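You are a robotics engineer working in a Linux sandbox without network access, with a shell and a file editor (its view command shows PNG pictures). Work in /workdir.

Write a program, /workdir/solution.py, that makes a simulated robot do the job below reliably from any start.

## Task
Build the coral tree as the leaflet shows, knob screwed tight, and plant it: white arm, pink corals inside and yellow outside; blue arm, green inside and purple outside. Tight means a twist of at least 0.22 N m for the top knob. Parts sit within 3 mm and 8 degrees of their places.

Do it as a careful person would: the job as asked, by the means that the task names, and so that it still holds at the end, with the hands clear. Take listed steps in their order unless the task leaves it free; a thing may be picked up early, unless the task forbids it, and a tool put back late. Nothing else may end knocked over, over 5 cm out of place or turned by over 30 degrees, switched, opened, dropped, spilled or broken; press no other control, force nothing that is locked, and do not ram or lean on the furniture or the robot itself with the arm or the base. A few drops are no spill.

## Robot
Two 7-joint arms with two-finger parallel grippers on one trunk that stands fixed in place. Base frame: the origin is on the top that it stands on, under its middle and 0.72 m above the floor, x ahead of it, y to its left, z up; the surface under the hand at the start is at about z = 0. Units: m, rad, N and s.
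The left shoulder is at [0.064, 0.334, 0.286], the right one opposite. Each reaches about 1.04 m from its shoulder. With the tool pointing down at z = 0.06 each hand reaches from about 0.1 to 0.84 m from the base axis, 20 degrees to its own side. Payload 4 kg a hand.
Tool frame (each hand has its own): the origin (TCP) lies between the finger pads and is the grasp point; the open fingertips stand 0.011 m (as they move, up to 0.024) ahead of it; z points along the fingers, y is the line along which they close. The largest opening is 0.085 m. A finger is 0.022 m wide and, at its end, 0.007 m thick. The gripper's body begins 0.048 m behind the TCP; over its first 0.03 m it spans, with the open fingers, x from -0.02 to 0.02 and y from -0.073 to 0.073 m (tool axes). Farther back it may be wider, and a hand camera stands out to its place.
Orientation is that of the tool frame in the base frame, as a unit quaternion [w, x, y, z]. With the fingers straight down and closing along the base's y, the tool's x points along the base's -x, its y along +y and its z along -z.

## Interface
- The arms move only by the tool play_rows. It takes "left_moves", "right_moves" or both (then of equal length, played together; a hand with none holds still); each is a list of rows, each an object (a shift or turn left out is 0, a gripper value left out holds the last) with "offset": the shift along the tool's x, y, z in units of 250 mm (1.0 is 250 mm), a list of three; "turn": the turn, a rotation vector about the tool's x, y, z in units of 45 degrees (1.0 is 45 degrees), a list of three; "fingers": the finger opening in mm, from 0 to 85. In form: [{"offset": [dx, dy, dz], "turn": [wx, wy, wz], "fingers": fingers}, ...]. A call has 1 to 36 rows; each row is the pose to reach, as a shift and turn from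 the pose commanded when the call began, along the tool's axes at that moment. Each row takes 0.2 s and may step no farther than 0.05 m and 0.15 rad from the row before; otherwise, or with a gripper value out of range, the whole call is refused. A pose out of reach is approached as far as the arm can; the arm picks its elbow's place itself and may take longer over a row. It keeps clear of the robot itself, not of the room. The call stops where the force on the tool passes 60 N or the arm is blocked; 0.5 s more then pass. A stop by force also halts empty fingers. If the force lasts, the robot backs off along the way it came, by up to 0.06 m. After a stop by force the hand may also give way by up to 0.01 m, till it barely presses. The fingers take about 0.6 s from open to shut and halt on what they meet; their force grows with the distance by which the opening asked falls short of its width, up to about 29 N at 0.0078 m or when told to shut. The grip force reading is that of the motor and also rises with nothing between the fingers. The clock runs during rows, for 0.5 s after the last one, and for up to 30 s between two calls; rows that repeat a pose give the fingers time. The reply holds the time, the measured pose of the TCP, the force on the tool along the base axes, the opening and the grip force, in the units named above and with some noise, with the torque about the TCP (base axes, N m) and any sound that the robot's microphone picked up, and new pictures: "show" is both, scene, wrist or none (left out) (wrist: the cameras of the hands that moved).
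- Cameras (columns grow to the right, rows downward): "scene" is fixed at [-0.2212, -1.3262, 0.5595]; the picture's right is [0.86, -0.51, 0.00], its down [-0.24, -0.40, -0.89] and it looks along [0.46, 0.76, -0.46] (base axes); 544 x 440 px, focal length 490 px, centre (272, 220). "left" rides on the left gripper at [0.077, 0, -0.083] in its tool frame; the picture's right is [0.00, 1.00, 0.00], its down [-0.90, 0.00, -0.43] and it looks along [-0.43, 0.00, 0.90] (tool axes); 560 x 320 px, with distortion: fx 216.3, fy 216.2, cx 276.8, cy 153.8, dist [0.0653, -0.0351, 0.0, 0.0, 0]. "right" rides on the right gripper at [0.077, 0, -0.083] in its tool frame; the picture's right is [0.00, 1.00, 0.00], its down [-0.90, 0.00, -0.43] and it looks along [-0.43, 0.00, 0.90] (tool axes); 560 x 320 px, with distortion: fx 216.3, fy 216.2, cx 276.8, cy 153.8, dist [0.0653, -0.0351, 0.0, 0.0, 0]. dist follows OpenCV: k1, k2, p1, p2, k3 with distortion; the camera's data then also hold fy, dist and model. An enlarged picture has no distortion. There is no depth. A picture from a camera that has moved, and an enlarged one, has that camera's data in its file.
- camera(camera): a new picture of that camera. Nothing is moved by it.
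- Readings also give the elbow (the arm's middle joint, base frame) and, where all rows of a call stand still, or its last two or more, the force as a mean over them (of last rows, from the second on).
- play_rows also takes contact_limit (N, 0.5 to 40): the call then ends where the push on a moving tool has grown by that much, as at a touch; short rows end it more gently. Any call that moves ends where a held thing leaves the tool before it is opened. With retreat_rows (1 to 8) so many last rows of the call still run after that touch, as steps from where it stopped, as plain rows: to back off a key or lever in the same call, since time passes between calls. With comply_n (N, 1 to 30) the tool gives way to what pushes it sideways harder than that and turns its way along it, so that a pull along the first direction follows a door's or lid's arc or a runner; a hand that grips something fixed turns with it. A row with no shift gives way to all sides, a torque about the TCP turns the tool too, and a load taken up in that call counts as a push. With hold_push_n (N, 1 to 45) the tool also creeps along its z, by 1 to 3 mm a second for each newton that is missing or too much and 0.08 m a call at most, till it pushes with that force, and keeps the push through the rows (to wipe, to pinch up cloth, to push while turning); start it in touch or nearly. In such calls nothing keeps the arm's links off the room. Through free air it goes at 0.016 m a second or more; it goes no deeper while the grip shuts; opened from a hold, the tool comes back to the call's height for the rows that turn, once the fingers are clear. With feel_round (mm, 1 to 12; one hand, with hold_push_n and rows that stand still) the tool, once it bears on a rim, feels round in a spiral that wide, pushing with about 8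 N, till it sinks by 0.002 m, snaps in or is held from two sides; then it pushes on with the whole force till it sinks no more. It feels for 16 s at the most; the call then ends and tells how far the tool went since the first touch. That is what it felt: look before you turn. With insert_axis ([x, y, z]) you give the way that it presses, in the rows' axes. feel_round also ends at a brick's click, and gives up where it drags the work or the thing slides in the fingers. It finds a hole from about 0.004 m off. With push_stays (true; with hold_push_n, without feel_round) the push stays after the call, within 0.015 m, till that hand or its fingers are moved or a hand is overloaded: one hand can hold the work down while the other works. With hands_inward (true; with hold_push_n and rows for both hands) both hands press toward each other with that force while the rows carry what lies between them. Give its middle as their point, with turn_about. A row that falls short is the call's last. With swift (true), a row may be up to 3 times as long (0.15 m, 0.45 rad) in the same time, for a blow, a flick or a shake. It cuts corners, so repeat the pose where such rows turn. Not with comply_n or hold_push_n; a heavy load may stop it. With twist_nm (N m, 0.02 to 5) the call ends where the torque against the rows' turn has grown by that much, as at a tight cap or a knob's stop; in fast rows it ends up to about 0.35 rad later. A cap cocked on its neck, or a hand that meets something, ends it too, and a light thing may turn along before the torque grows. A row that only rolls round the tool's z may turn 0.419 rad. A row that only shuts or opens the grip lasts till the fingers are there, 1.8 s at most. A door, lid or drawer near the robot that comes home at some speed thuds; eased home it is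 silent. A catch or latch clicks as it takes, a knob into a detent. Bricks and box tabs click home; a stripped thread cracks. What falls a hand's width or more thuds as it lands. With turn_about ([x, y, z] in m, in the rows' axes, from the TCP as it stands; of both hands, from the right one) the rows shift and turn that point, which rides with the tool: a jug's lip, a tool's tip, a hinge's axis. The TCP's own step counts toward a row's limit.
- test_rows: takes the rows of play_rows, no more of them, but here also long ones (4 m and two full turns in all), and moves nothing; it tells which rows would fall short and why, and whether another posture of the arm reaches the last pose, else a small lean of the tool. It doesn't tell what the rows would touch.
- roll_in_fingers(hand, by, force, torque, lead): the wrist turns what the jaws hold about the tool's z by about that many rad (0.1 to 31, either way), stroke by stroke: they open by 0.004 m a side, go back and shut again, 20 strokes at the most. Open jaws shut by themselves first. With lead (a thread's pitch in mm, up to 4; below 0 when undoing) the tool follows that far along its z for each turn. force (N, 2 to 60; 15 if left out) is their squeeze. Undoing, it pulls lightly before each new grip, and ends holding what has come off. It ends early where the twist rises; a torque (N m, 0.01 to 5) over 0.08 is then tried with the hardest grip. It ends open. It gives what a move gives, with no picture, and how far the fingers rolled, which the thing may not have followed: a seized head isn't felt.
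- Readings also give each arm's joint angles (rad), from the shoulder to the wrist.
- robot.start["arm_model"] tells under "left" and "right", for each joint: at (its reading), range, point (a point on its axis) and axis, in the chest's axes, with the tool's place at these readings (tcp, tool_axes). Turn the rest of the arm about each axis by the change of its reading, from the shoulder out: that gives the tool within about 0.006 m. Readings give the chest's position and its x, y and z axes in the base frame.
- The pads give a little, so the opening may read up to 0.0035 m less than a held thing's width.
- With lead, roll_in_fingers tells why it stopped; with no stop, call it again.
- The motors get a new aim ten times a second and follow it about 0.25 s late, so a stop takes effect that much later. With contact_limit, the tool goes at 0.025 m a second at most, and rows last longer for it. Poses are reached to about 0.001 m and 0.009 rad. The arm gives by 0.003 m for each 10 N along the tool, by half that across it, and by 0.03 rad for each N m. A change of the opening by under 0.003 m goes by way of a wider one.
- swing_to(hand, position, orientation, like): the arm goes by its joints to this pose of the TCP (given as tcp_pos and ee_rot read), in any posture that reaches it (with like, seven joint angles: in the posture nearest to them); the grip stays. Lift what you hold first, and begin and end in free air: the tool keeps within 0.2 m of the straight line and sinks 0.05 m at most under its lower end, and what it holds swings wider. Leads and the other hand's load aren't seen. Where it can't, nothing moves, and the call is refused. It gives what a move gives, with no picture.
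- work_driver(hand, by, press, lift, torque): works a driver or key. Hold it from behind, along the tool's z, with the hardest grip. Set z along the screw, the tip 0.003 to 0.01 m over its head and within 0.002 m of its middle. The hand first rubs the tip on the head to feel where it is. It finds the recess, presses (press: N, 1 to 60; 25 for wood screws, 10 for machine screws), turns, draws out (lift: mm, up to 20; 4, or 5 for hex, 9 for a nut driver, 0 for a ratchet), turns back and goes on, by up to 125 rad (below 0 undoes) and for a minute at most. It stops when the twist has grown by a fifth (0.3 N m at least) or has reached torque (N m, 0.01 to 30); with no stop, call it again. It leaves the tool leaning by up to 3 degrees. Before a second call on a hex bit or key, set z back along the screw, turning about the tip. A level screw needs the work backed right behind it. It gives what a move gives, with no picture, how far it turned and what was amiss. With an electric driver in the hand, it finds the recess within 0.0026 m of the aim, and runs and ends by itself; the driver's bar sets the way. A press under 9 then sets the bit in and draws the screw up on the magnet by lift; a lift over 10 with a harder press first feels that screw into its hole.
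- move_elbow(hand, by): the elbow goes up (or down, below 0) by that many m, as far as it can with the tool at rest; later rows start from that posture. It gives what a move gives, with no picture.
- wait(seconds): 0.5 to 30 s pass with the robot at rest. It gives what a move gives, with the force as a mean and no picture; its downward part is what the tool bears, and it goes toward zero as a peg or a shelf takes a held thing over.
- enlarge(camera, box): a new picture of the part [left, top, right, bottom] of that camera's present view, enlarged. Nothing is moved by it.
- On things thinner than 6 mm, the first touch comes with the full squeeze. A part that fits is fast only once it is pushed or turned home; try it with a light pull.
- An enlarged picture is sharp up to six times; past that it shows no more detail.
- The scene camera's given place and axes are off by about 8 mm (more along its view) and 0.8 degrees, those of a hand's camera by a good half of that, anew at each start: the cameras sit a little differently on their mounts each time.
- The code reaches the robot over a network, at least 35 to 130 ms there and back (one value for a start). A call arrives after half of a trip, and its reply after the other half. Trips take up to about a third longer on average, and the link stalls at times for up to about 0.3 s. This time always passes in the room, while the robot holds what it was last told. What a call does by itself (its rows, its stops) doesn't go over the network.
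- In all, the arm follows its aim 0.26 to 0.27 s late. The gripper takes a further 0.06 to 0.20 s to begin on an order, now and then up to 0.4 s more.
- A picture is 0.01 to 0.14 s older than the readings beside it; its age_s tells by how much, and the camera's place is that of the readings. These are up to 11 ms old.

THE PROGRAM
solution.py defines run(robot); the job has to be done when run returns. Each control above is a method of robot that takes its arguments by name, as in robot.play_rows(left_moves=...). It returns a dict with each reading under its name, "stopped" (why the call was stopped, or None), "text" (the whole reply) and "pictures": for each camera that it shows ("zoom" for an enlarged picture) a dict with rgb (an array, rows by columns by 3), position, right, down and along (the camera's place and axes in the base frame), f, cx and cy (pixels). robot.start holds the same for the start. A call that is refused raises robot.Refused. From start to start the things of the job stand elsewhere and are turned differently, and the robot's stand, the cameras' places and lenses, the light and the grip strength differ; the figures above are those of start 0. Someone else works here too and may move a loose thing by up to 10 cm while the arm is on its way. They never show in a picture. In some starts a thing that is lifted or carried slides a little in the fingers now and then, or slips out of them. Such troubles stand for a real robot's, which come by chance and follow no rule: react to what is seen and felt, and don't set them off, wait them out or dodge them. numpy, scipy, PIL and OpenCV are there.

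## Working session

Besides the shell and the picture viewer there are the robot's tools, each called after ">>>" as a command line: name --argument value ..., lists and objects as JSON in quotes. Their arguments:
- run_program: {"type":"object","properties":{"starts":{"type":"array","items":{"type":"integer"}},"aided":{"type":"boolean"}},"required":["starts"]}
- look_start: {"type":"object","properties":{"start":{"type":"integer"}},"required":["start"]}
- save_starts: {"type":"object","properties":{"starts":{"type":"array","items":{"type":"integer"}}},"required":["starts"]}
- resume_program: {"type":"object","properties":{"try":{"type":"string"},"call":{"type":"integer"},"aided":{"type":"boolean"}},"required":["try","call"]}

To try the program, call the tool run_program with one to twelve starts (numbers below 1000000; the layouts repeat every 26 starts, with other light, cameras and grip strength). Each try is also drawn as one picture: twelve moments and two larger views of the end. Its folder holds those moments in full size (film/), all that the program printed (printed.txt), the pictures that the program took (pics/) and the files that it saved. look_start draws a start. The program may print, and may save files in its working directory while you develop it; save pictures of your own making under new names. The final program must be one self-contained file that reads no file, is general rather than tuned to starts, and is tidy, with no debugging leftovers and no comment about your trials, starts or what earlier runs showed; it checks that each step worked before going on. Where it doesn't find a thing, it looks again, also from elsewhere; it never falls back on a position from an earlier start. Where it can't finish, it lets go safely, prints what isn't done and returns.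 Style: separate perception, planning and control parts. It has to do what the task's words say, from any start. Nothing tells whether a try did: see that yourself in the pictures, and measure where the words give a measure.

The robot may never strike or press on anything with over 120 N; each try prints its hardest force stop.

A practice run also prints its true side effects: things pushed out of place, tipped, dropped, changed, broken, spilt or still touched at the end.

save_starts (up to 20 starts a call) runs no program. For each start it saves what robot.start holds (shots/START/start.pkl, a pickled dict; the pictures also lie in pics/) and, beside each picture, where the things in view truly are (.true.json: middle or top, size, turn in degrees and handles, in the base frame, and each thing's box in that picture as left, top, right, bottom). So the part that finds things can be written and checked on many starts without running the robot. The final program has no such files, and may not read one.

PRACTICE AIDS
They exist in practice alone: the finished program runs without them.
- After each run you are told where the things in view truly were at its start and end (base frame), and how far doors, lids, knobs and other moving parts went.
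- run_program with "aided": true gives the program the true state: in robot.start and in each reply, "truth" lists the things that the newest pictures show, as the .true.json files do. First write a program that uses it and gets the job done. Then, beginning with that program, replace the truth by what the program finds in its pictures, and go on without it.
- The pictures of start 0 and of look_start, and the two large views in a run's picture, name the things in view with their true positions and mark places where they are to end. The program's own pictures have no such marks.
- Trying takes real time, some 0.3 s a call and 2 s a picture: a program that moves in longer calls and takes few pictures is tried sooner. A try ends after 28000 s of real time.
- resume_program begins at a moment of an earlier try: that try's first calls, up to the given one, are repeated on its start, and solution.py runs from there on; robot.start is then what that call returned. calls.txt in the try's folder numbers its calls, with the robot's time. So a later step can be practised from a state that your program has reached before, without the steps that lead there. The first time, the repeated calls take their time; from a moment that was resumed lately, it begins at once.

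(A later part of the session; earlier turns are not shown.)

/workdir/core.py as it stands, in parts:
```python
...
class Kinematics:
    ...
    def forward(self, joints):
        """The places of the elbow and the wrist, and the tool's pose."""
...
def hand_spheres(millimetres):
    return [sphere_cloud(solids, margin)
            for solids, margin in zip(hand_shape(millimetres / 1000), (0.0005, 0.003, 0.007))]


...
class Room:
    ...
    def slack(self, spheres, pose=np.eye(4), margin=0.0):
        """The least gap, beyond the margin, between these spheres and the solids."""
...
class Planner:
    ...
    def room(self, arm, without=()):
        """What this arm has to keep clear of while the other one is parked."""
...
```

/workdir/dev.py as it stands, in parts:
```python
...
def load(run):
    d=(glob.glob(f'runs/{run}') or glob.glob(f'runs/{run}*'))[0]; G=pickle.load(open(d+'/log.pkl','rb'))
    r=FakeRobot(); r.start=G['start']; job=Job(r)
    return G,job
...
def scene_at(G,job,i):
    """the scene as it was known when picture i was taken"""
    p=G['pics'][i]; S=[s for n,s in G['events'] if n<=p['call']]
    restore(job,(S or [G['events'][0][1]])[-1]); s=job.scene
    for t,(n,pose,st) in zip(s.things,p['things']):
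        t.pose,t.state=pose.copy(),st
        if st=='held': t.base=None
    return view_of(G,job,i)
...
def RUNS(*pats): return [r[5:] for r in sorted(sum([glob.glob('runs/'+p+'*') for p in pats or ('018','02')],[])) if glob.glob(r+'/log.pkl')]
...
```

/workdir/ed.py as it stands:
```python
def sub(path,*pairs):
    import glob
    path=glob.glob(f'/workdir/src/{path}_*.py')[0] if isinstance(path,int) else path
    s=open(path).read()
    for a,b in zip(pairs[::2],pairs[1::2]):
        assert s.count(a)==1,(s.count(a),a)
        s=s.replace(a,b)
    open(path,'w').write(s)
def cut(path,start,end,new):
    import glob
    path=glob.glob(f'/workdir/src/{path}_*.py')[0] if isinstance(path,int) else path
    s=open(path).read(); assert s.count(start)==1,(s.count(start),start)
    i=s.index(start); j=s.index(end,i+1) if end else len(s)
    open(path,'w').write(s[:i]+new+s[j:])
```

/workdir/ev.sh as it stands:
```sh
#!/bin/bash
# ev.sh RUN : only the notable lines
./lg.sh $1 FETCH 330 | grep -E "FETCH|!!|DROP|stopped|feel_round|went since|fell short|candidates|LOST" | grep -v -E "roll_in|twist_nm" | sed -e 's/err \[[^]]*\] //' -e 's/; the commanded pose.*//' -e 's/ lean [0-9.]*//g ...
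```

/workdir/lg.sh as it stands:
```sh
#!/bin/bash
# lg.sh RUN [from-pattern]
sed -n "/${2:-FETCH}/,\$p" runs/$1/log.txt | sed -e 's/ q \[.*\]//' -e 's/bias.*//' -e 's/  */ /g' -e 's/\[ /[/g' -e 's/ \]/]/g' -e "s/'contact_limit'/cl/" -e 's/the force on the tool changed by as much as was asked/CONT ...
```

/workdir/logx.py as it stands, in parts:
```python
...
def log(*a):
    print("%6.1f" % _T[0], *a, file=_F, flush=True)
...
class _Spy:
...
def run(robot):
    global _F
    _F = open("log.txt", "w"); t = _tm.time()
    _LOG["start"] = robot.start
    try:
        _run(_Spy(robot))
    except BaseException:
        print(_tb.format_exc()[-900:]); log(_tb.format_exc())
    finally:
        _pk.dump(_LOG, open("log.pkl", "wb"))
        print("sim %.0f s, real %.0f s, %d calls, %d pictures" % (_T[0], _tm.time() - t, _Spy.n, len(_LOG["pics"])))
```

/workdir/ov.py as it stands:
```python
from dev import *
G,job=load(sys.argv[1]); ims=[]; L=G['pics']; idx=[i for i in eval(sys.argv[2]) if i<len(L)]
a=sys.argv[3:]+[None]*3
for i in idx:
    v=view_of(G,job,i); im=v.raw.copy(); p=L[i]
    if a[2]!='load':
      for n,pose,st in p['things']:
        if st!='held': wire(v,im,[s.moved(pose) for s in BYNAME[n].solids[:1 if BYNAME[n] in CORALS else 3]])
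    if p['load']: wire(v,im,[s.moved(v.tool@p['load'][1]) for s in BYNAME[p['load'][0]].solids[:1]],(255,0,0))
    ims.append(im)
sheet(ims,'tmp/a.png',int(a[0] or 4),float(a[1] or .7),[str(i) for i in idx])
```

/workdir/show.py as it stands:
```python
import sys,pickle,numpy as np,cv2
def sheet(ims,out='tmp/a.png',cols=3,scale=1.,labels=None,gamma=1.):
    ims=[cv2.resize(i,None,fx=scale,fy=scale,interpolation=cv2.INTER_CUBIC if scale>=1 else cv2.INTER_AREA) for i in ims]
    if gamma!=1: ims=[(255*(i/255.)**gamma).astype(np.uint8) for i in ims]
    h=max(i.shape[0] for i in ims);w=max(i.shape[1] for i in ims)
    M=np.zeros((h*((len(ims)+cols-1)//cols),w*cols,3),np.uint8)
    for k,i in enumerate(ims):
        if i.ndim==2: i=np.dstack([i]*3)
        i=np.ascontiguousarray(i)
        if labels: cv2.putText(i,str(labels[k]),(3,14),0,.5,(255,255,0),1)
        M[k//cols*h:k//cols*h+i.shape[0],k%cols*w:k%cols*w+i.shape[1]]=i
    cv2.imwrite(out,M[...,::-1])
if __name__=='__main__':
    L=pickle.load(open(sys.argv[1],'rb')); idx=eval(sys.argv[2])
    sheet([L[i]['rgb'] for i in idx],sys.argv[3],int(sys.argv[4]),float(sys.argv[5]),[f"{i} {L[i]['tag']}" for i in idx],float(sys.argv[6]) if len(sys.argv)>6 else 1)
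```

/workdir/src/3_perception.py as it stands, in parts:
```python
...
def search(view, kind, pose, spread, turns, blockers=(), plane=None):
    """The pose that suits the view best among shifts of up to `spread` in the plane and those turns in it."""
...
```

View /workdir/tmp/a.png

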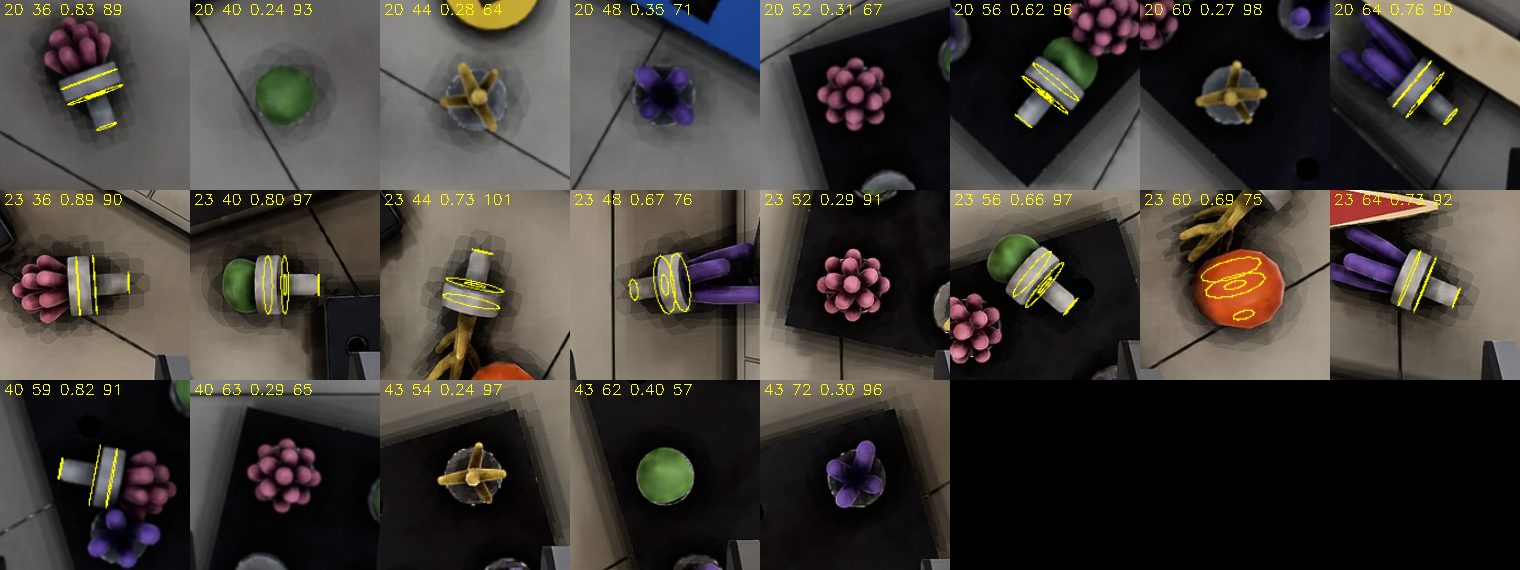

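```bash
cd /workdir && python - <<'EOF'
from ed import *
sub('logx.py','_LOG["start"] = robot.start','_LOG["start"] = _Spy(robot).start')
import pickle
G=pickle.load(open('runs/025_start0/log.pkl','rb')); G['start']=pickle.load(open('runs/024_start0/log.pkl','rb'))['start']; pickle.dump(G,open('runs/025_start0/log.pkl','wb'))
EOF
python ov.py 025_start0 "[7,8,9,10,11,13,16,18,19,20,21,22]" 4 .8 && ./ev.sh 025_start0 150 | grep -v "!! play\|DROP\|0.0s" | sed -n '/1235.1 FETCH/,$p'
```

```text
1235.1 FETCH pink coral right tilt -12 off 2 gap 11 from [247.1 -92.8 16.] yaw 0.0 to [292.7 -598. 74.] yaw -120.0
1243.7 !! fetch Mishap('the pink coral is not where it was')
1266.1 FETCH pink coral right tilt 22 off -1 gap 11 from [247.1 -92.8 16.] yaw 0.0 to [292.7 -598. 74.] yaw 120.0
1274.5 play 17 {cl: 5} #66 r [246.9 -89.1 53.5] yaw -75.2 F [0.9 -0.3 0.7] M [0.04 -0.01 0.04] op 49.3 stopped in row 17 (right hand): CONTACT
1276.9 !! fetch Mishap('the hand met something on its way to the pink coral')
1292.8 FETCH pink coral right tilt -0 off 0 gap 11 from [247.1 -92.8 16.] yaw 0.0 to [292.7 -598. 74.] yaw -150.0
1309.1 !! fetch Mishap('the pink coral is not where it was')
1328.5 FETCH pink coral right tilt -12 off 2 gap 11 from [247.1 -92.8 16.] yaw 0.0 to [292.7 -598. 74.] yaw -120.0
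1348.8 !! fetch Mishap('the pink coral is not where it was')
1371.3 FETCH pink coral right tilt 30 off -2 gap 11 from [247.1 -92.8 16.] yaw 0.0 to [292.7 -598. 74.] yaw 120.0
1392.3 play 17 {cl: 5} #91 r [244.6 -89.1 50.8] yaw -60.0 F [0. 0. -0.3] M [0.03 0.03 0.03] op 49.3 stopped in row 17 (right hand): CONTACT
1394.7 !! fetch Mishap('the hand met something on its way to the pink coral')
1410.5 FETCH pink coral right tilt 22 off 1 gap 11 from [247.1 -92.8 16.] yaw 0.0 to [292.7 -598. 74.] yaw 150.0
1451.0 !! fetch Mishap('the fingers did not close on the pink coral')
1464.1 LOST pink coral
1467.5 candidates pink coral 1.3s [(0.97, '[284.5 -67.2 14.2] yaw 33.1 ')]
1491.3 candidates pink coral 4.5s [(0.89, '[284. -67.9 14.1] yaw 39.4 ')]
1491.3 FETCH pink coral right tilt -90 off -12 gap 11 from [284. -67.9 14.1] yaw 39.4 to [280.6 -813.6 14.2] yaw -80.6
1514.7 play 17 {cl: 5} #124 r [274.6 -75.9 43.] yaw 38.6 F [-0.1 -0.6 1.3] M [0.02 0.03 0.01] op 49.9 stopped in row 15 (right hand): CONTACT
1517.1 !! fetch Mishap('the hand met something on its way to the pink coral')
1537.9 FETCH pink coral right tilt 39 off -13 gap 11 from [284. -67.9 14.1] yaw 39.4 to [284. -750. 14.2] yaw -5.6
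1604.5 LOST pink coral
1608.1 candidates pink coral 1.3s [(0.93, '[281.7 -745. 13.9] yaw -169.3 ')]
1627.0 candidates pink coral 4.3s [(0.95, '[281.8 -746. 14.1] yaw 11.7 ')]
1627.0 FETCH pink coral right tilt -48 off -14 gap 11 from [281.8 -746. 14.1] yaw 11.7 to [292.7 -598. 74.] yaw 45.0
1664.5 FETCH yellow coral right tilt -12 off -1 gap 11 from [355.1 -171.2 22.] yaw 167.1 to [290.7 -390.3 74.] yaw -180.0
1696.2 FETCH yellow coral right tilt -12 off -0 gap 11 from [237.3 -201.6 22.] yaw 167.1 to [290.8 -650.4 74.] yaw 15.0
1710.4 !! FORCED yellow coral
1711.6 LOST yellow coral
1721.8 candidates yellow coral 0.9s [(0.59, '[237.1 -201. 38.] yaw 0.0')]
1743.3 candidates yellow coral 2.6s [(0.59, '[238.7 -200.2 38.] yaw 0.0')]
1743.3 FETCH yellow coral right tilt -30 off -4 gap 11 from [237.3 -201.6 22.] yaw 167.1 to [290.8 -650.4 74.] yaw 75.0
1779.3 FETCH green coral right tilt -22 off 2 gap 11 from [197.2 -135. 22.] yaw 167.1 to [350.7 -520.4 136.] yaw 75.0
1814.6 FETCH green coral right tilt -22 off -2 gap 11 from [184.7 -189.6 22.] yaw 167.1 to [230.9 -519.3 136.] yaw -15.0
1829.8 !! FORCED green coral
1830.9 LOST green coral
1842.9 candidates green coral 1.1s [(0.96, '[152.9 -95.6 15.3] yaw 106.8 l')]
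1864.8 candidates green coral 3.8s [(0.93, '[153.5 -97.3 14.] yaw 107.9 ')]
1864.8 FETCH green coral right tilt -28 off -15 gap 11 from [153.5 -97.3 14.] yaw 107.9 to [162.9 -752.4 14.] yaw -42.1
1926.7 play 7 #282 r [149.7 -747.1 153.5] yaw 14.9 F [1.8 0. 5.4] M [0.11 0.02 0.] op 32.4 stopped in row 7 (right hand): the force on the tool passed
1926.7 !! deliver Mishap('stopped in row 7 (right hand): the force on the tool passed its limit at 85 N (the readings are from after the stop)
1928.1 text: ['stopped (right hand): the force on the tool passed its limit at 62 N (the readings are from after the stop)
1928.1 !! swing Mishap('stopped (right hand): the force on the tool passed its limit at 62 N (the readings are from after the stop)
1928.1 !! deliver Mishap('stopped (right hand): the force on the tool passed its limit at 62 N (the readings are from after the stop)
1930.1 play 23 {cl: 3} #284 r [148.5 -749.4 118.8] yaw 20.7 F [0.1 -0.7 1.2] M [0.02 0.08 0.01] op 32.4 stopped in row 7 (right hand): CONTACT
1930.1 LOST green coral
1936.4 candidates green coral 1.8s [(0.94, '[85.5 -792.2 15.3] yaw -176.3 l'), (0.59, '[367.8 -661.6 16.] yaw 0.0')]
1955.8 candidates green coral 2.9s [(0.88, '[86.6 -792.6 14.2] yaw -178.3 ')]
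1955.8 FETCH green coral right tilt -48 off -14 gap 11 from [86.6 -792.6 14.2] yaw -178.3 to [230.9 -519.3 136.] yaw 60.0
1967.1 play 17 {cl: 5} #302 r [112.4 -791.9 46.3] yaw -176.2 F [-1.5 -0.9 0.9] M [0.04 -0.19 -0.05] op 50.7 stopped in row 15 (right hand): CONTACT
1969.4 !! fetch Mishap('the hand met something on its way to the green coral')
1984.3 FETCH green coral right tilt -48 off -14 gap 11 from [86.6 -792.6 14.2] yaw -178.3 to [230.9 -519.3 136.] yaw 60.0
2007.0 play 17 {cl: 5} #313 r [112.1 -790.7 44.9] yaw -176.4 F [-0.7 0.6 1.1] M [-0.01 -0.03 0.06] op 50.7 stopped in row 16 (right hand): CONTACT
2009.4 !! fetch Mishap('the hand met something on its way to the green coral')
2024.3 FETCH green coral right tilt 70 off -15 gap 11 from [86.6 -792.6 14.2] yaw -178.3 to [230.9 -519.3 136.] yaw 75.0
2038.7 play 17 {cl: 5} #324 r [106.8 -791.4 36.] yaw 3.5 F [-0.4 -0.2 0.3] M [0.01 -0.09 0.06] op 50.7 stopped in row 17 (right hand): CONTACT
2041.0 !! fetch Mishap('the hand met something on its way to the green coral')
2058.2 FETCH green coral right tilt -90 off -12 gap 11 from [86.6 -792.6 14.2] yaw -178.3 to [96. -849.9 14.2] yaw -178.3
2086.2 LOST green coral
2090.0 candidates green coral 1.0s [(0.79, '[96.3 -848.6 14.] yaw -173.7 ')]
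2109.5 candidates green coral 3.7s [(0.85, '[96.4 -848.8 14.2] yaw -163.5 ')]
2109.5 FETCH green coral right tilt -48 off -14 gap 11 from [96.4 -848.8 14.2] yaw -163.5 to [230.9 -519.3 136.] yaw 60.0
2131.9 play 17 {cl: 5} #362 r [122.8 -846.2 61.3] yaw -176.1 F [0.2 0.1 -0.7] M [0. -0.01 -0.02] op 50.3 stopped in row 11 (right hand): CONTACT
2134.1 !! fetch Mishap('the hand met something on its way to the green coral')
2148.7 FETCH green coral right tilt -48 off -14 gap 11 from [96.4 -848.8 14.2] yaw -163.5 to [230.9 -519.3 136.] yaw 60.0
2170.9 play 17 {cl: 5} #373 r [122. -847.1 60.3] yaw -176.2 F [-0.9 0.3 1.2] M [0.07 -0.16 0.05] op 49.8 stopped in row 12 (right hand): CONTACT
2173.1 !! fetch Mishap('the hand met something on its way to the green coral')
2187.7 !! build Mishap('the hand met something on its way to the green coral')
```

View /workdir/tmp/a.png

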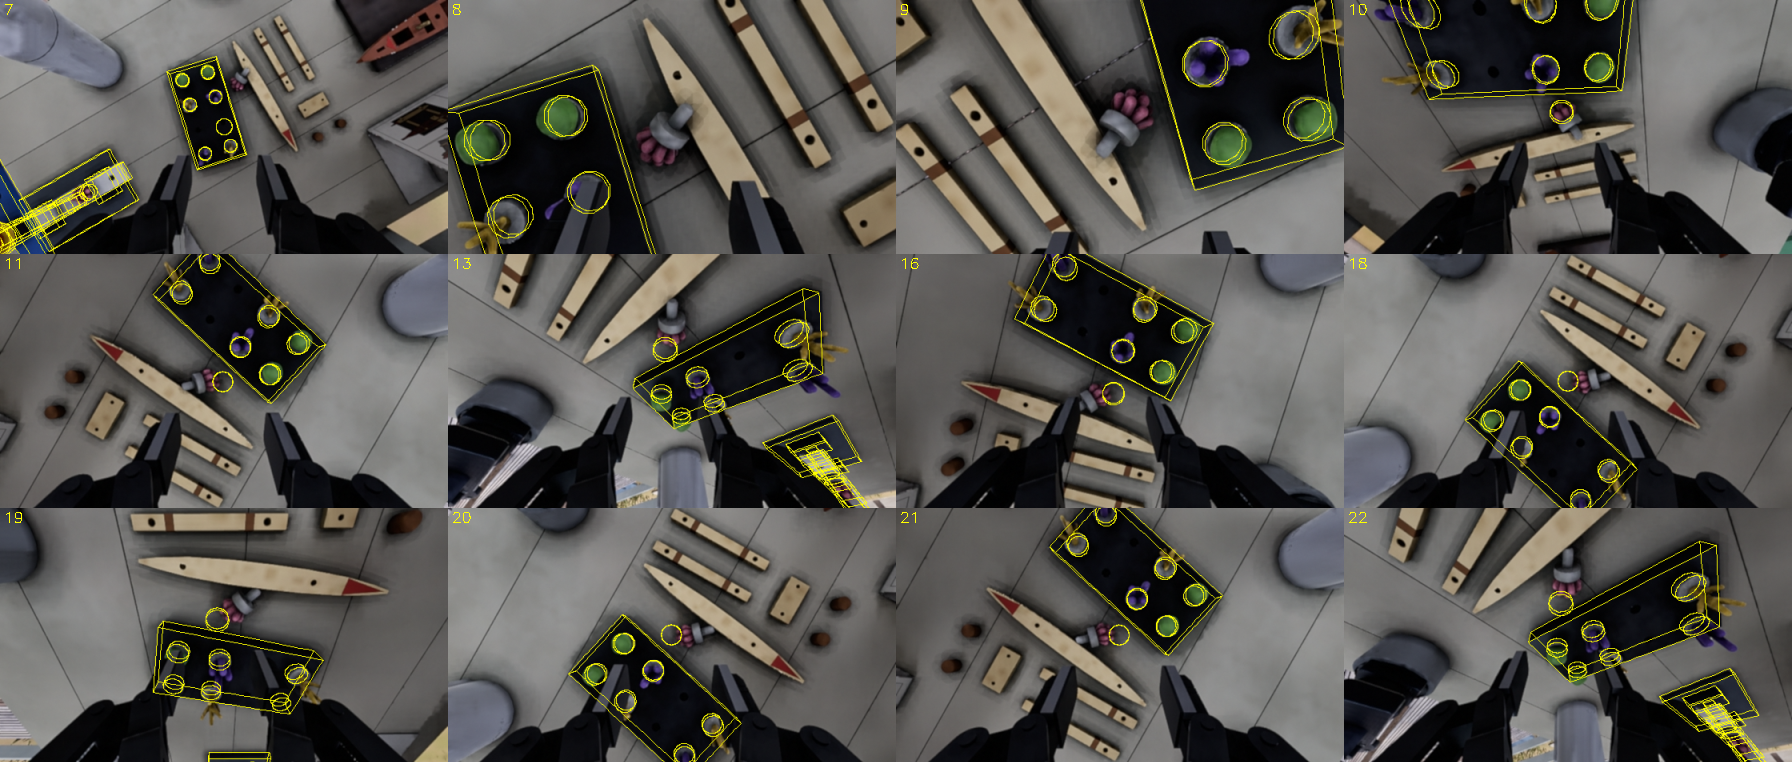

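```bash
cd /workdir && sed -n '/1864.8 FETCH/,/1936.4/p' runs/025_start0/log.txt | sed -e 's/bias.*//' -e 's/  */ /g' -e 's/ M \[[^]]*\]//' | cut -c1-230; python ov.py 025_start0 "[i for i,p in enumerate(L) if 262<p['call']<300]" 4 .8
```

```text
1864.8 FETCH green coral right tilt -28 off -15 gap 11 cost 12.03 (pick 0.77) from [153.5 -97.3 14. ] yaw 107.9 lean 90.3 to [ 162.9 -752.4 14. ] yaw -42.1 lean 90.3
1892.7 play 1 #273 r [123.5 -82.5 172.4] yaw -29.7 lean 155.1 err [ 0.3 -0.5 0.4] F [-0.5 -0.4 0.3] op 70.9 q [ 1.71 0.27 -0.01 2.16 0.4 1.03 -2.5 ] 
1908.2 swing #274 r [ 160.8 -108. 109.5] yaw 165.1 lean 155.0 err [-0.1 -0.2 0.3] F [0.4 0.2 0.7] op 70.9 q [ 0.64 0.4 -0.07 2.3 -0.49 0.76 2.59] 
1908.2 pic 58 _fetch2/_fetch/fetch 
1908.2 lacks green coral False (array([[0. , 0.96, 0. , 0. ]]), array([0.9]))
1909.2 play 2 #276 r [ 161.3 -107.8 109.5] yaw 164.9 lean 155.0 err [0.4 0. 0.3] F [ 0.3 -0.3 -0.3] op 70.9 q [ 0.64 0.4 -0.07 2.3 -0.49 0.76 2.59] 
1913.2 play 17 {'contact_limit': 5} #277 r [ 161.2 -107.9 28.8] yaw 164.8 lean 155.1 err [ 0.3 -0.1 -0.4] F [ 0.8 -0.7 -0.4] op 70.9 q [ 0.53 0.67 -0.22 2.35 -0.55 0.44 2.69] 
1914.6 play 1 #278 r [ 161.1 -108. 28.9] yaw 164.8 lean 154.9 err [ 0.2 -0.2 -0.3] F [0. 1.2 1.1] op 32.4 q [ 0.53 0.67 -0.22 2.35 -0.55 0.44 2.69] 
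1916.0 play 4 #279 r [ 160.8 -107.6 48.9] yaw 164.9 lean 155.0 err [-0.1 0.2 -0.3] F [0.4 0.4 0.2] op 32.4 q [ 0.54 0.6 -0.2 2.35 -0.52 0.51 2.65] 
1917.1 play 3 #280 r [ 160.8 -107.4 109.9] yaw 165.0 lean 155.0 err [-0.1 0.4 0.7] F [0.6 0.4 0.2] op 32.4 q [ 0.55 0.4 -0.17 2.3 -0.44 0.74 2.52] 
1924.2 swing #281 r [ 150.9 -747.1 329.1] yaw 15.0 lean 154.8 err [-0.1 -0. 0.2] F [ 0. -0.6 -0.1] op 32.4 q [-1.64 0.35 0.02 1.45 -0.42 1.51 1.98] 
1926.7 play 7 #282 r [ 149.7 -747.1 153.5] yaw 14.9 lean 154.6 err [0. 0. 0.] F [1.8 0. 5.4] op 32.4 q [-1.64 0.57 0.01 1.73 -0.46 1.09 2.19] stopped in row 7 (right hand): the force on the tool passed its limit at 85 N (the readi
1926.7 !! deliver Mishap('stopped in row 7 (right hand): the force on the tool passed its limit at 85 N (the readings are from after the stop); the commanded pose is now the measured one')
1928.1 text: ['stopped (right hand): the force on the tool passed its limit at 62 N (the readings are from after the stop); the commanded pose is now the measured one']
1928.1 !! swing Mishap('stopped (right hand): the force on the tool passed its limit at 62 N (the readings are from after the stop); the commanded pose is now the measured one')
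1928.1 !! deliver Mishap('stopped (right hand): the force on the tool passed its limit at 62 N (the readings are from after the stop); the commanded pose is now the measured one')
1930.1 play 23 {'contact_limit': 3} #284 r [ 148.5 -749.4 118.8] yaw 20.7 lean 154.7 err [ 0.9 -1.3 -0. ] F [ 0.1 -0.7 1.2] op 32.4 q [-1.62 0.67 0.01 1.67 -0.42 1.09 2.25] stopped in row 7 (right hand): the force on the tool chan
1930.1 LOST green coral
1931.1 text: ['heard: thud']
1931.1 play 1 #285 r [ 148.5 -750.1 118.9] yaw 20.8 lean 154.9 err [ 0.9 -2. 0.1] F [ 0.4 -3. 0. ] op 44.1 q [-1.62 0.67 0.01 1.67 -0.42 1.09 2.25] 
1932.3 play 3 #286 r [ 148. -749. 139.4] yaw 20.8 lean 154.9 err [ 0.4 -0.9 0.6] F [-0.3 -2. -1.9] op 44.4 q [-1.62 0.63 0.01 1.66 -0.41 1.14 2.23] 
1933.7 play 4 #287 r [ 148.1 -747.6 198.6] yaw 20.7 lean 154.8 err [ 0.5 0.5 -0.2] F [0.4 0.6 0.7] op 44.7 q [-1.62 0.55 0.02 1.59 -0.39 1.28 2.17] 
1933.7 candidates green coral 0.0s []
1935.0 play 3 #288 r [ 147.7 -747.6 279.9] yaw 20.8 lean 154.9 err [-0.4 0. 1.3] F [-0.3 0.1 -0.1] op 44.7 q [-1.61 0.46 0.02 1.45 -0.37 1.5 2.09] 
1936.4 swing #289 r [ 127.6 -767.2 342.7] yaw 29.8 lean 154.8 err [0.4 0.2 0.2] F [-0.8 -0.2 0. ] op 44.7 q [-1.66 0.48 0. 1.21 -0.36 1.71 2.18] 
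```

View /workdir/tmp/a.png

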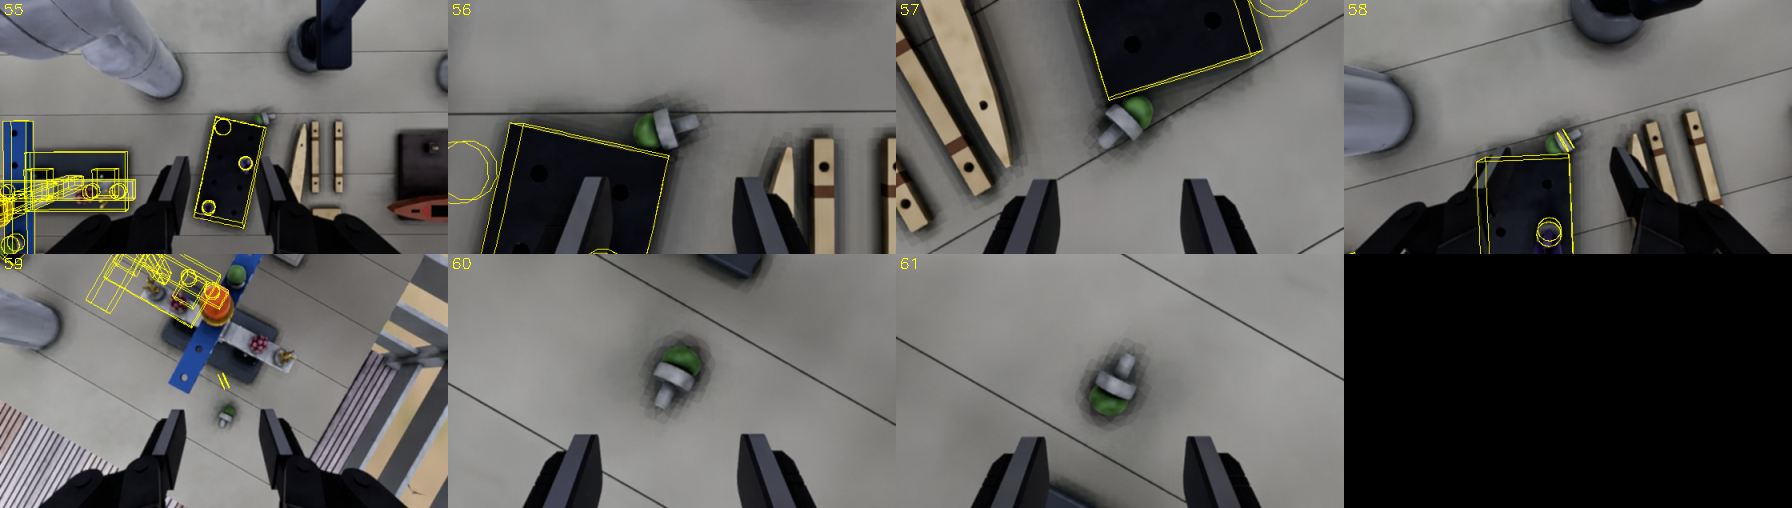

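```bash
cd /workdir && cat > t39.py <<'EOF'
from dev import *
import re
G,job=load('025_start0'); scene_at(G,job,58); a=job.arms[0]; a.opening=.032; room=job.planner.room(a,[t for t in job.scene.things if t.is_toppled])
Q=np.linspace([0.55,0.4,-0.17,2.3,-0.44,0.74,2.52],[-1.64,0.35,0.02,1.45,-0.42,1.51,1.98],13)
def dev(K,Q):
    p=np.array([K.forward(q)[2][:3,3] for q in Q]); d=p[-1]-p[0]; s=np.clip((p-p[0])@d/(d@d+1e-9),0,1)
    return p,np.linalg.norm(p-p[0]-s[:,None]*d,axis=1)
p,d=dev(a.kinematics,Q)
for q,x,y in zip(Q,p,d): T=a.kinematics.forward(q)[2]; print(x*1e3,'off line %.0f'%(y*1e3),[round(1e3*float(room.slack(s,T,.04)+.04)) for s in hand_spheres(32)])
for run in RUNS('018','02'):
    G,job=load(run); K={a.side[0]:a.kinematics for a in job.arms}; last={}; t0=0
    for l in open(f'runs/{run}/log.txt'):
        m=re.search(r'#\d+ ([rl]) .* q \[([^]]*)\]',l)
        if not m: continue
        q=np.array(m[2].split(),float); t=float(l.split()[0])
        if ' swing ' in l and m[1] in last:
            r=re.search(r'REFUSED \[([^]]*)\]',l); g=np.array(r[1].split(),float) if r else q
            p,d=dev(K[m[1]],np.linspace(last[m[1]],g,20)); sink=min(p[0,2],p[-1,2])-p[:,2].min()
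            if d.max()>.17 or sink>.035 or r: print(run,t,m[1],'REFUSED' if r else '','off %.0f sink %.0f'%(d.max()*1e3,sink*1e3),'dt %.1f'%(t-t0),'dq',g-last[m[1]])
        last[m[1]]=q; t0=t
EOF
python t39.py | cut -c1-150
```

```text
[ 166.45 -106.63  109.32] off line 0 [55, 48, 55]
[ 226.01 -117.43  121.34] off line 60 [28, 55, 55]
[ 283.83 -144.12  134.87] off line 119 [41, 55, 55]
[ 335.69 -186.07  149.82] off line 172 [55, 55, 55]
[ 377.69 -241.55  166.09] off line 215 [55, 55, 55]
[ 406.45 -307.87  183.57] off line 245 [55, 55, 55]
[ 419.39 -381.51  202.15] off line 260 [55, 55, 55]
[ 414.89 -458.42  221.72] off line 257 [51, 44, 39]
[ 392.43 -534.21  242.14] off line 237 [47, 33, 55]
[ 352.58 -604.51  263.3 ] off line 199 [49, 54, 55]
[ 297.03 -665.2   285.06] off line 146 [55, 55, 55]
[ 228.39 -712.72  307.3 ] off line 78 [55, 55, 55]
[ 150.13 -744.27  329.88] off line 0 [55, 55, 55]
018_start10 273.5 l  off 453 sink 0 dt 9.6 dq [-1.65 -0.35  0.16 -0.52 -1.58  2.48  1.03]
018_start12 12.1 l  off 228 sink 0 dt 8.7 dq [-1.75 -1.    0.07  1.33 -0.02 -0.32 -2.47]
018_start12 35.6 r  off 226 sink 1 dt 6.4 dq [-2.06 -0.05  0.11  0.03 -0.18 -0.36 -0.91]
018_start6 261.2 l  off 416 sink 0 dt 11.2 dq [-1.59 -0.29  0.16 -0.79 -1.38  2.54  0.74]
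018_start9 10.8 l  off 249 sink 0 dt 7.8 dq [-1.79 -1.08  0.29  1.38 -0.22 -0.3  -2.4 ]
018_start9 683.9 l  off 260 sink 0 dt 6.4 dq [ 2.18  0.22 -0.11  0.27 -0.2  -0.88  0.5 ]
018_start9 756.3 l  off 253 sink 0 dt 6.7 dq [-2.3  -0.5   0.04  0.24  0.01  0.27  1.46]
018_start9 761.7 r  off 171 sink 0 dt 5.4 dq [ 1.73  0.39 -0.17  0.72 -0.14 -0.93 -0.42]
020_start11 263.1 l  off 112 sink 39 dt 6.1 dq [ 0.49  0.11 -0.03  0.46  1.86 -0.12 -0.19]
020_start11 313.6 l  off 243 sink 0 dt 7.8 dq [-2.5  -0.43  0.06  0.02 -0.46  0.44  1.54]
020_start11 397.0 l  off 354 sink 0 dt 8.2 dq [ 2.34  0.95 -0.04 -0.47 -0.21 -0.48 -1.55]
020_start11 485.0 l  off 215 sink 0 dt 5.6 dq [-1.79 -0.4   0.09 -0.01  0.47  0.5  -1.48]
020_start11 532.9 l  off 361 sink 0 dt 8.5 dq [ 2.33  1.02 -0.11 -0.61 -0.01 -0.41 -1.82]
020_start11 1139.2 l  off 217 sink 0 dt 5.7 dq [-1.78 -0.4   0.12 -0.02  0.46  0.5  -1.47]
020_start14 10.7 l  off 171 sink 0 dt 8.1 dq [-1.49 -0.74  0.42  0.77 -0.24 -0.05 -2.49]
020_start14 248.7 l  off 260 sink 0 dt 6.7 dq [-2.24 -0.41  0.16 -0.02 -0.36  0.72  0.88]
020_start4 346.6 r  off 259 sink 2 dt 8.4 dq [ 2.12  0.28 -0.05 -0.39  0.1  -0.29  0.93]
020_start4 385.7 r  off 333 sink 0 dt 8.1 dq [-2.15 -0.89  0.08  0.83  0.43  0.09 -1.47]
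020_start5 9.9 l  off 175 sink 0 dt 7.4 dq [-1.71 -0.42  0.28  0.27 -0.04  0.15 -2.3 ]
020_start5 113.3 l  off 246 sink 0 dt 6.8 dq [ 1.77  0.5  -0.19 -0.13 -0.32 -0.69  0.86]Traceback (most recent call last):
  File "/workdir/t39.py", line 18, in <module>
    p,d=dev(K[m[1]],np.linspace(last[m[1]],g,20)); sink=min(p[0,2],p[-1,2])-p[:,2].min()
                    ~~~~~~~~~~~^^^^^^^^^^^^^^^^^
    delta = np.subtract(stop, start, dtype=type(dt))
ValueError: operands could not be broadcast together with shapes (3,) (7,) 
```

```bash
cd /workdir && cat > t39.py <<'EOF'
from dev import *
import re
import matplotlib; matplotlib.use('Agg'); import matplotlib.pyplot as plt
EOF
python -c "import matplotlib" ; cat > t39.py <<'EOF'
from dev import *
import re
def dev(K,Q):
    p=np.array([K.forward(q)[2][:3,3] for q in Q]); d=p[-1]-p[0]; s=np.clip((p-p[0])@d/(d@d+1e-9),0,1)
    return p,np.linalg.norm(p-p[0]-s[:,None]*d,axis=1)
R=[]
for run in RUNS(*sys.argv[1:]):
    G,job=load(run); K={a.side[0]:a.kinematics for a in job.arms}; last={}; t0=0; prev=''
    for l in open(f'runs/{run}/log.txt'):
        m=re.search(r'#\d+ ([rl]) .* q \[([^]]*)\]',l)
        if not m or len(m[2].split())!=7: prev=l; continue
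        q=np.array(m[2].split(),float); t=float(l.split()[0])
        if ' swing ' in l and m[1] in last and 'REFUSED' not in l:
            p,d=dev(K[m[1]],np.linspace(last[m[1]],q,20)); sink=min(p[0,2],p[-1,2])-p[:,2].min()
            if ' play ' in prev and 'play 1 ' not in prev: R.append((run,t,m[1],d.max(),sink,t-t0,q-last[m[1]],np.linalg.norm(np.diff(p,axis=0),axis=1).sum(),p[0],p[-1]))
        last[m[1]]=q; t0=t; prev=l
dq=np.array([abs(r[6]).max() for r in R]); dt=np.array([r[5] for r in R]); off=np.array([r[3] for r in R]); ln=np.array([r[7] for r in R])
f=lambda x:x[0]+np.maximum(dq*x[1],ln*x[2])
x=least_squares(lambda x:(f(x)-dt)[off<.15],[1,2.6,6],loss='cauchy',f_scale=.2).x; print(len(R),x); ex=dt-f(x)
for r,e in sorted(zip(R,ex),key=lambda a:a[0][3]):
    if e>1.0 or r[3]>.15: print(r[0],r[1],r[2],'off %.0f sink %.0f excess %.1f'%(r[3]*1e3,r[4]*1e3,e),(r[8]*1e3).round(),(r[9]*1e3).round())
EOF
python t39.py 018 02 2>&1| cut -c1-150 | tail -60
```

```text
600 [0.76 2.89 4.73]
023_start16 560.0 r off 8 sink 0 excess 1.1 [-112. -244.  272.] [-121. -349.  255.]
020_start5 248.5 l off 32 sink 15 excess 1.4 [ 377. -311.  105.] [ 290. -444.  138.]
020_start4 10.8 l off 150 sink 0 excess -0.0 [540.  91. 377.] [177. 586. 449.]
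020_start11 10.4 l off 157 sink 0 excess 0.1 [542.  82. 379.] [173. 584. 446.]
023_start16 800.3 r off 159 sink 0 excess 0.1 [ 230. -874.  284.] [ 343. -273.  341.]
023_start16 1988.9 r off 160 sink 0 excess 0.9 [ -93. -178.  392.] [ 374. -332.  451.]
020_start14 10.7 l off 171 sink 0 excess 0.1 [545.  44. 378.] [178. 581. 449.]
020_start5 9.9 l off 175 sink 0 excess -0.0 [374.  -5. 379.] [178. 585. 449.]
023_start13 10.1 l off 178 sink 0 excess -0.0 [375. -11. 380.] [179. 585. 450.]
024_start0 10.6 l off 178 sink 0 excess 0.0 [460.   0. 382.] [176. 586. 449.]
022_start0 10.5 l off 178 sink 0 excess 0.0 [460.   0. 382.] [174. 582. 449.]
020_start7 10.3 l off 179 sink 0 excess 0.1 [460.  -0. 376.] [176. 586. 449.]
023_start15 10.0 l off 184 sink 0 excess 0.0 [460. -15. 382.] [178. 583. 452.]
023_start16 1659.9 r off 187 sink 0 excess 0.3 [-113. -236.  391.] [ 378. -332.  451.]
023_start19 10.1 l off 189 sink 0 excess 0.1 [545.   7. 381.] [179. 584. 449.]
025_start0 1594.0 r off 189 sink 0 excess -0.7 [273. -73. 147.] [ 274. -744.  208.]
023_start16 10.2 l off 190 sink 0 excess 0.2 [462. -23. 381.] [175. 582. 449.]
024_start0 1124.0 r off 197 sink 0 excess -0.5 [ 284. -162.  130.] [ 188. -808.  250.]
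023_start16 1216.4 r off 198 sink 0 excess 0.1 [ -95. -728.  269.] [ 343. -273.  341.]
018_start12 12.1 l off 228 sink 0 excess 0.8 [545. -47. 379.] [176. 583. 449.]
018_start9 10.8 l off 249 sink 0 excess 0.1 [537. -92. 344.] [179. 584. 450.]
023_start16 954.1 r off 250 sink 0 excess -0.1 [-104. -313.  272.] [ 149. -521.  341.]
023_start16 2058.2 r off 252 sink 0 excess -0.1 [-107. -312.  271.] [ 149. -521.  342.]
018_start9 756.3 l off 253 sink 0 excess -0.7 [ 227. -130.  331.] [178. 581. 450.]
023_start16 2248.4 r off 255 sink 0 excess 0.0 [ 394. -863.  280.] [ 158. -162.  330.]
023_start16 1809.3 r off 257 sink 0 excess -0.2 [ 385. -865.  276.] [ 155. -164.  328.]
023_start16 1125.4 r off 258 sink 0 excess -0.2 [ 392. -862.  280.] [ 153. -163.  328.]
023_start16 707.4 r off 258 sink 0 excess -0.2 [ 394. -863.  274.] [ 155. -161.  327.]
023_start16 1471.0 r off 259 sink 0 excess -0.5 [ 394. -863.  280.] [ 156. -163.  330.]
025_start0 1924.2 r off 261 sink 0 excess 0.0 [ 166. -107.  109.] [ 150. -744.  330.]
023_start16 1901.9 r off 265 sink 0 excess 0.5 [ -86. -912.  263.] [ 346. -269.  345.]
023_start16 2344.1 r off 266 sink 0 excess 0.1 [ -89. -915.  267.] [ 346. -272.  345.]
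023_start16 1277.6 r off 288 sink 0 excess -1.0 [-146. -211.  442.] [ 153. -521.  421.]
024_start0 1104.9 l off 293 sink 0 excess 1.2 [ 184. -187.  288.] [177. 582. 449.]
025_start0 1105.3 l off 294 sink 0 excess 0.3 [ 188. -189.  291.] [176. 581. 452.]
022_start3 696.4 r off 311 sink 0 excess -0.4 [353. 236. 251.] [ 178. -582.  450.]
023_start16 553.9 r off 352 sink 8 excess 1.7 [-127. -308.  275.] [-113. -245.  271.]
023_start13 927.5 l off 367 sink 0 excess -0.8 [ 294. -342.  248.] [176. 583. 450.]
023_start13 843.7 l off 370 sink 0 excess 2.9 [ 291. -364.  322.] [178. 583. 452.]
023_start13 241.7 l off 376 sink 0 excess 0.7 [ 293. -370.  292.] [175. 583. 450.]
020_start5 272.5 l off 388 sink 0 excess -0.7 [ 294. -395.  346.] [173. 584. 449.]
023_start16 333.5 l off 394 sink 0 excess 1.5 [ 287. -396.  294.] [176. 581. 452.]
023_start16 898.8 r off 395 sink 0 excess -0.2 [-109. -344.  273.] [348. -20. 344.]
023_start16 742.2 r off 396 sink 0 excess -0.2 [112. -82. 249.] [ 157. -914.  333.]
023_start16 2284.1 r off 402 sink 0 excess -0.7 [112. -88. 252.] [  74. -928.  328.]
023_start16 1613.7 r off 404 sink 0 excess 3.2 [-152. -351.  462.] [-134. -417.  382.]
023_start16 1843.0 r off 405 sink 0 excess -0.6 [110. -84. 252.] [  71. -927.  333.]
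018_start6 261.2 l off 416 sink 0 excess 3.1 [ 295. -111.  305.] [179. 585. 449.]
023_start16 1004.6 r off 418 sink 0 excess 0.5 [-112. -241.  433.] [ 153. -770.  340.]
023_start16 2107.1 r off 421 sink 0 excess 0.0 [-109. -241.  434.] [ 156. -770.  385.]
018_start10 273.5 l off 453 sink 0 excess 1.7 [ 340. -160.  344.] [174. 582. 449.]Traceback (most recent call last):
  File "<string>", line 1, in <module>
    import matplotlib
ModuleNotFoundError: No module named 'matplotlib'
```

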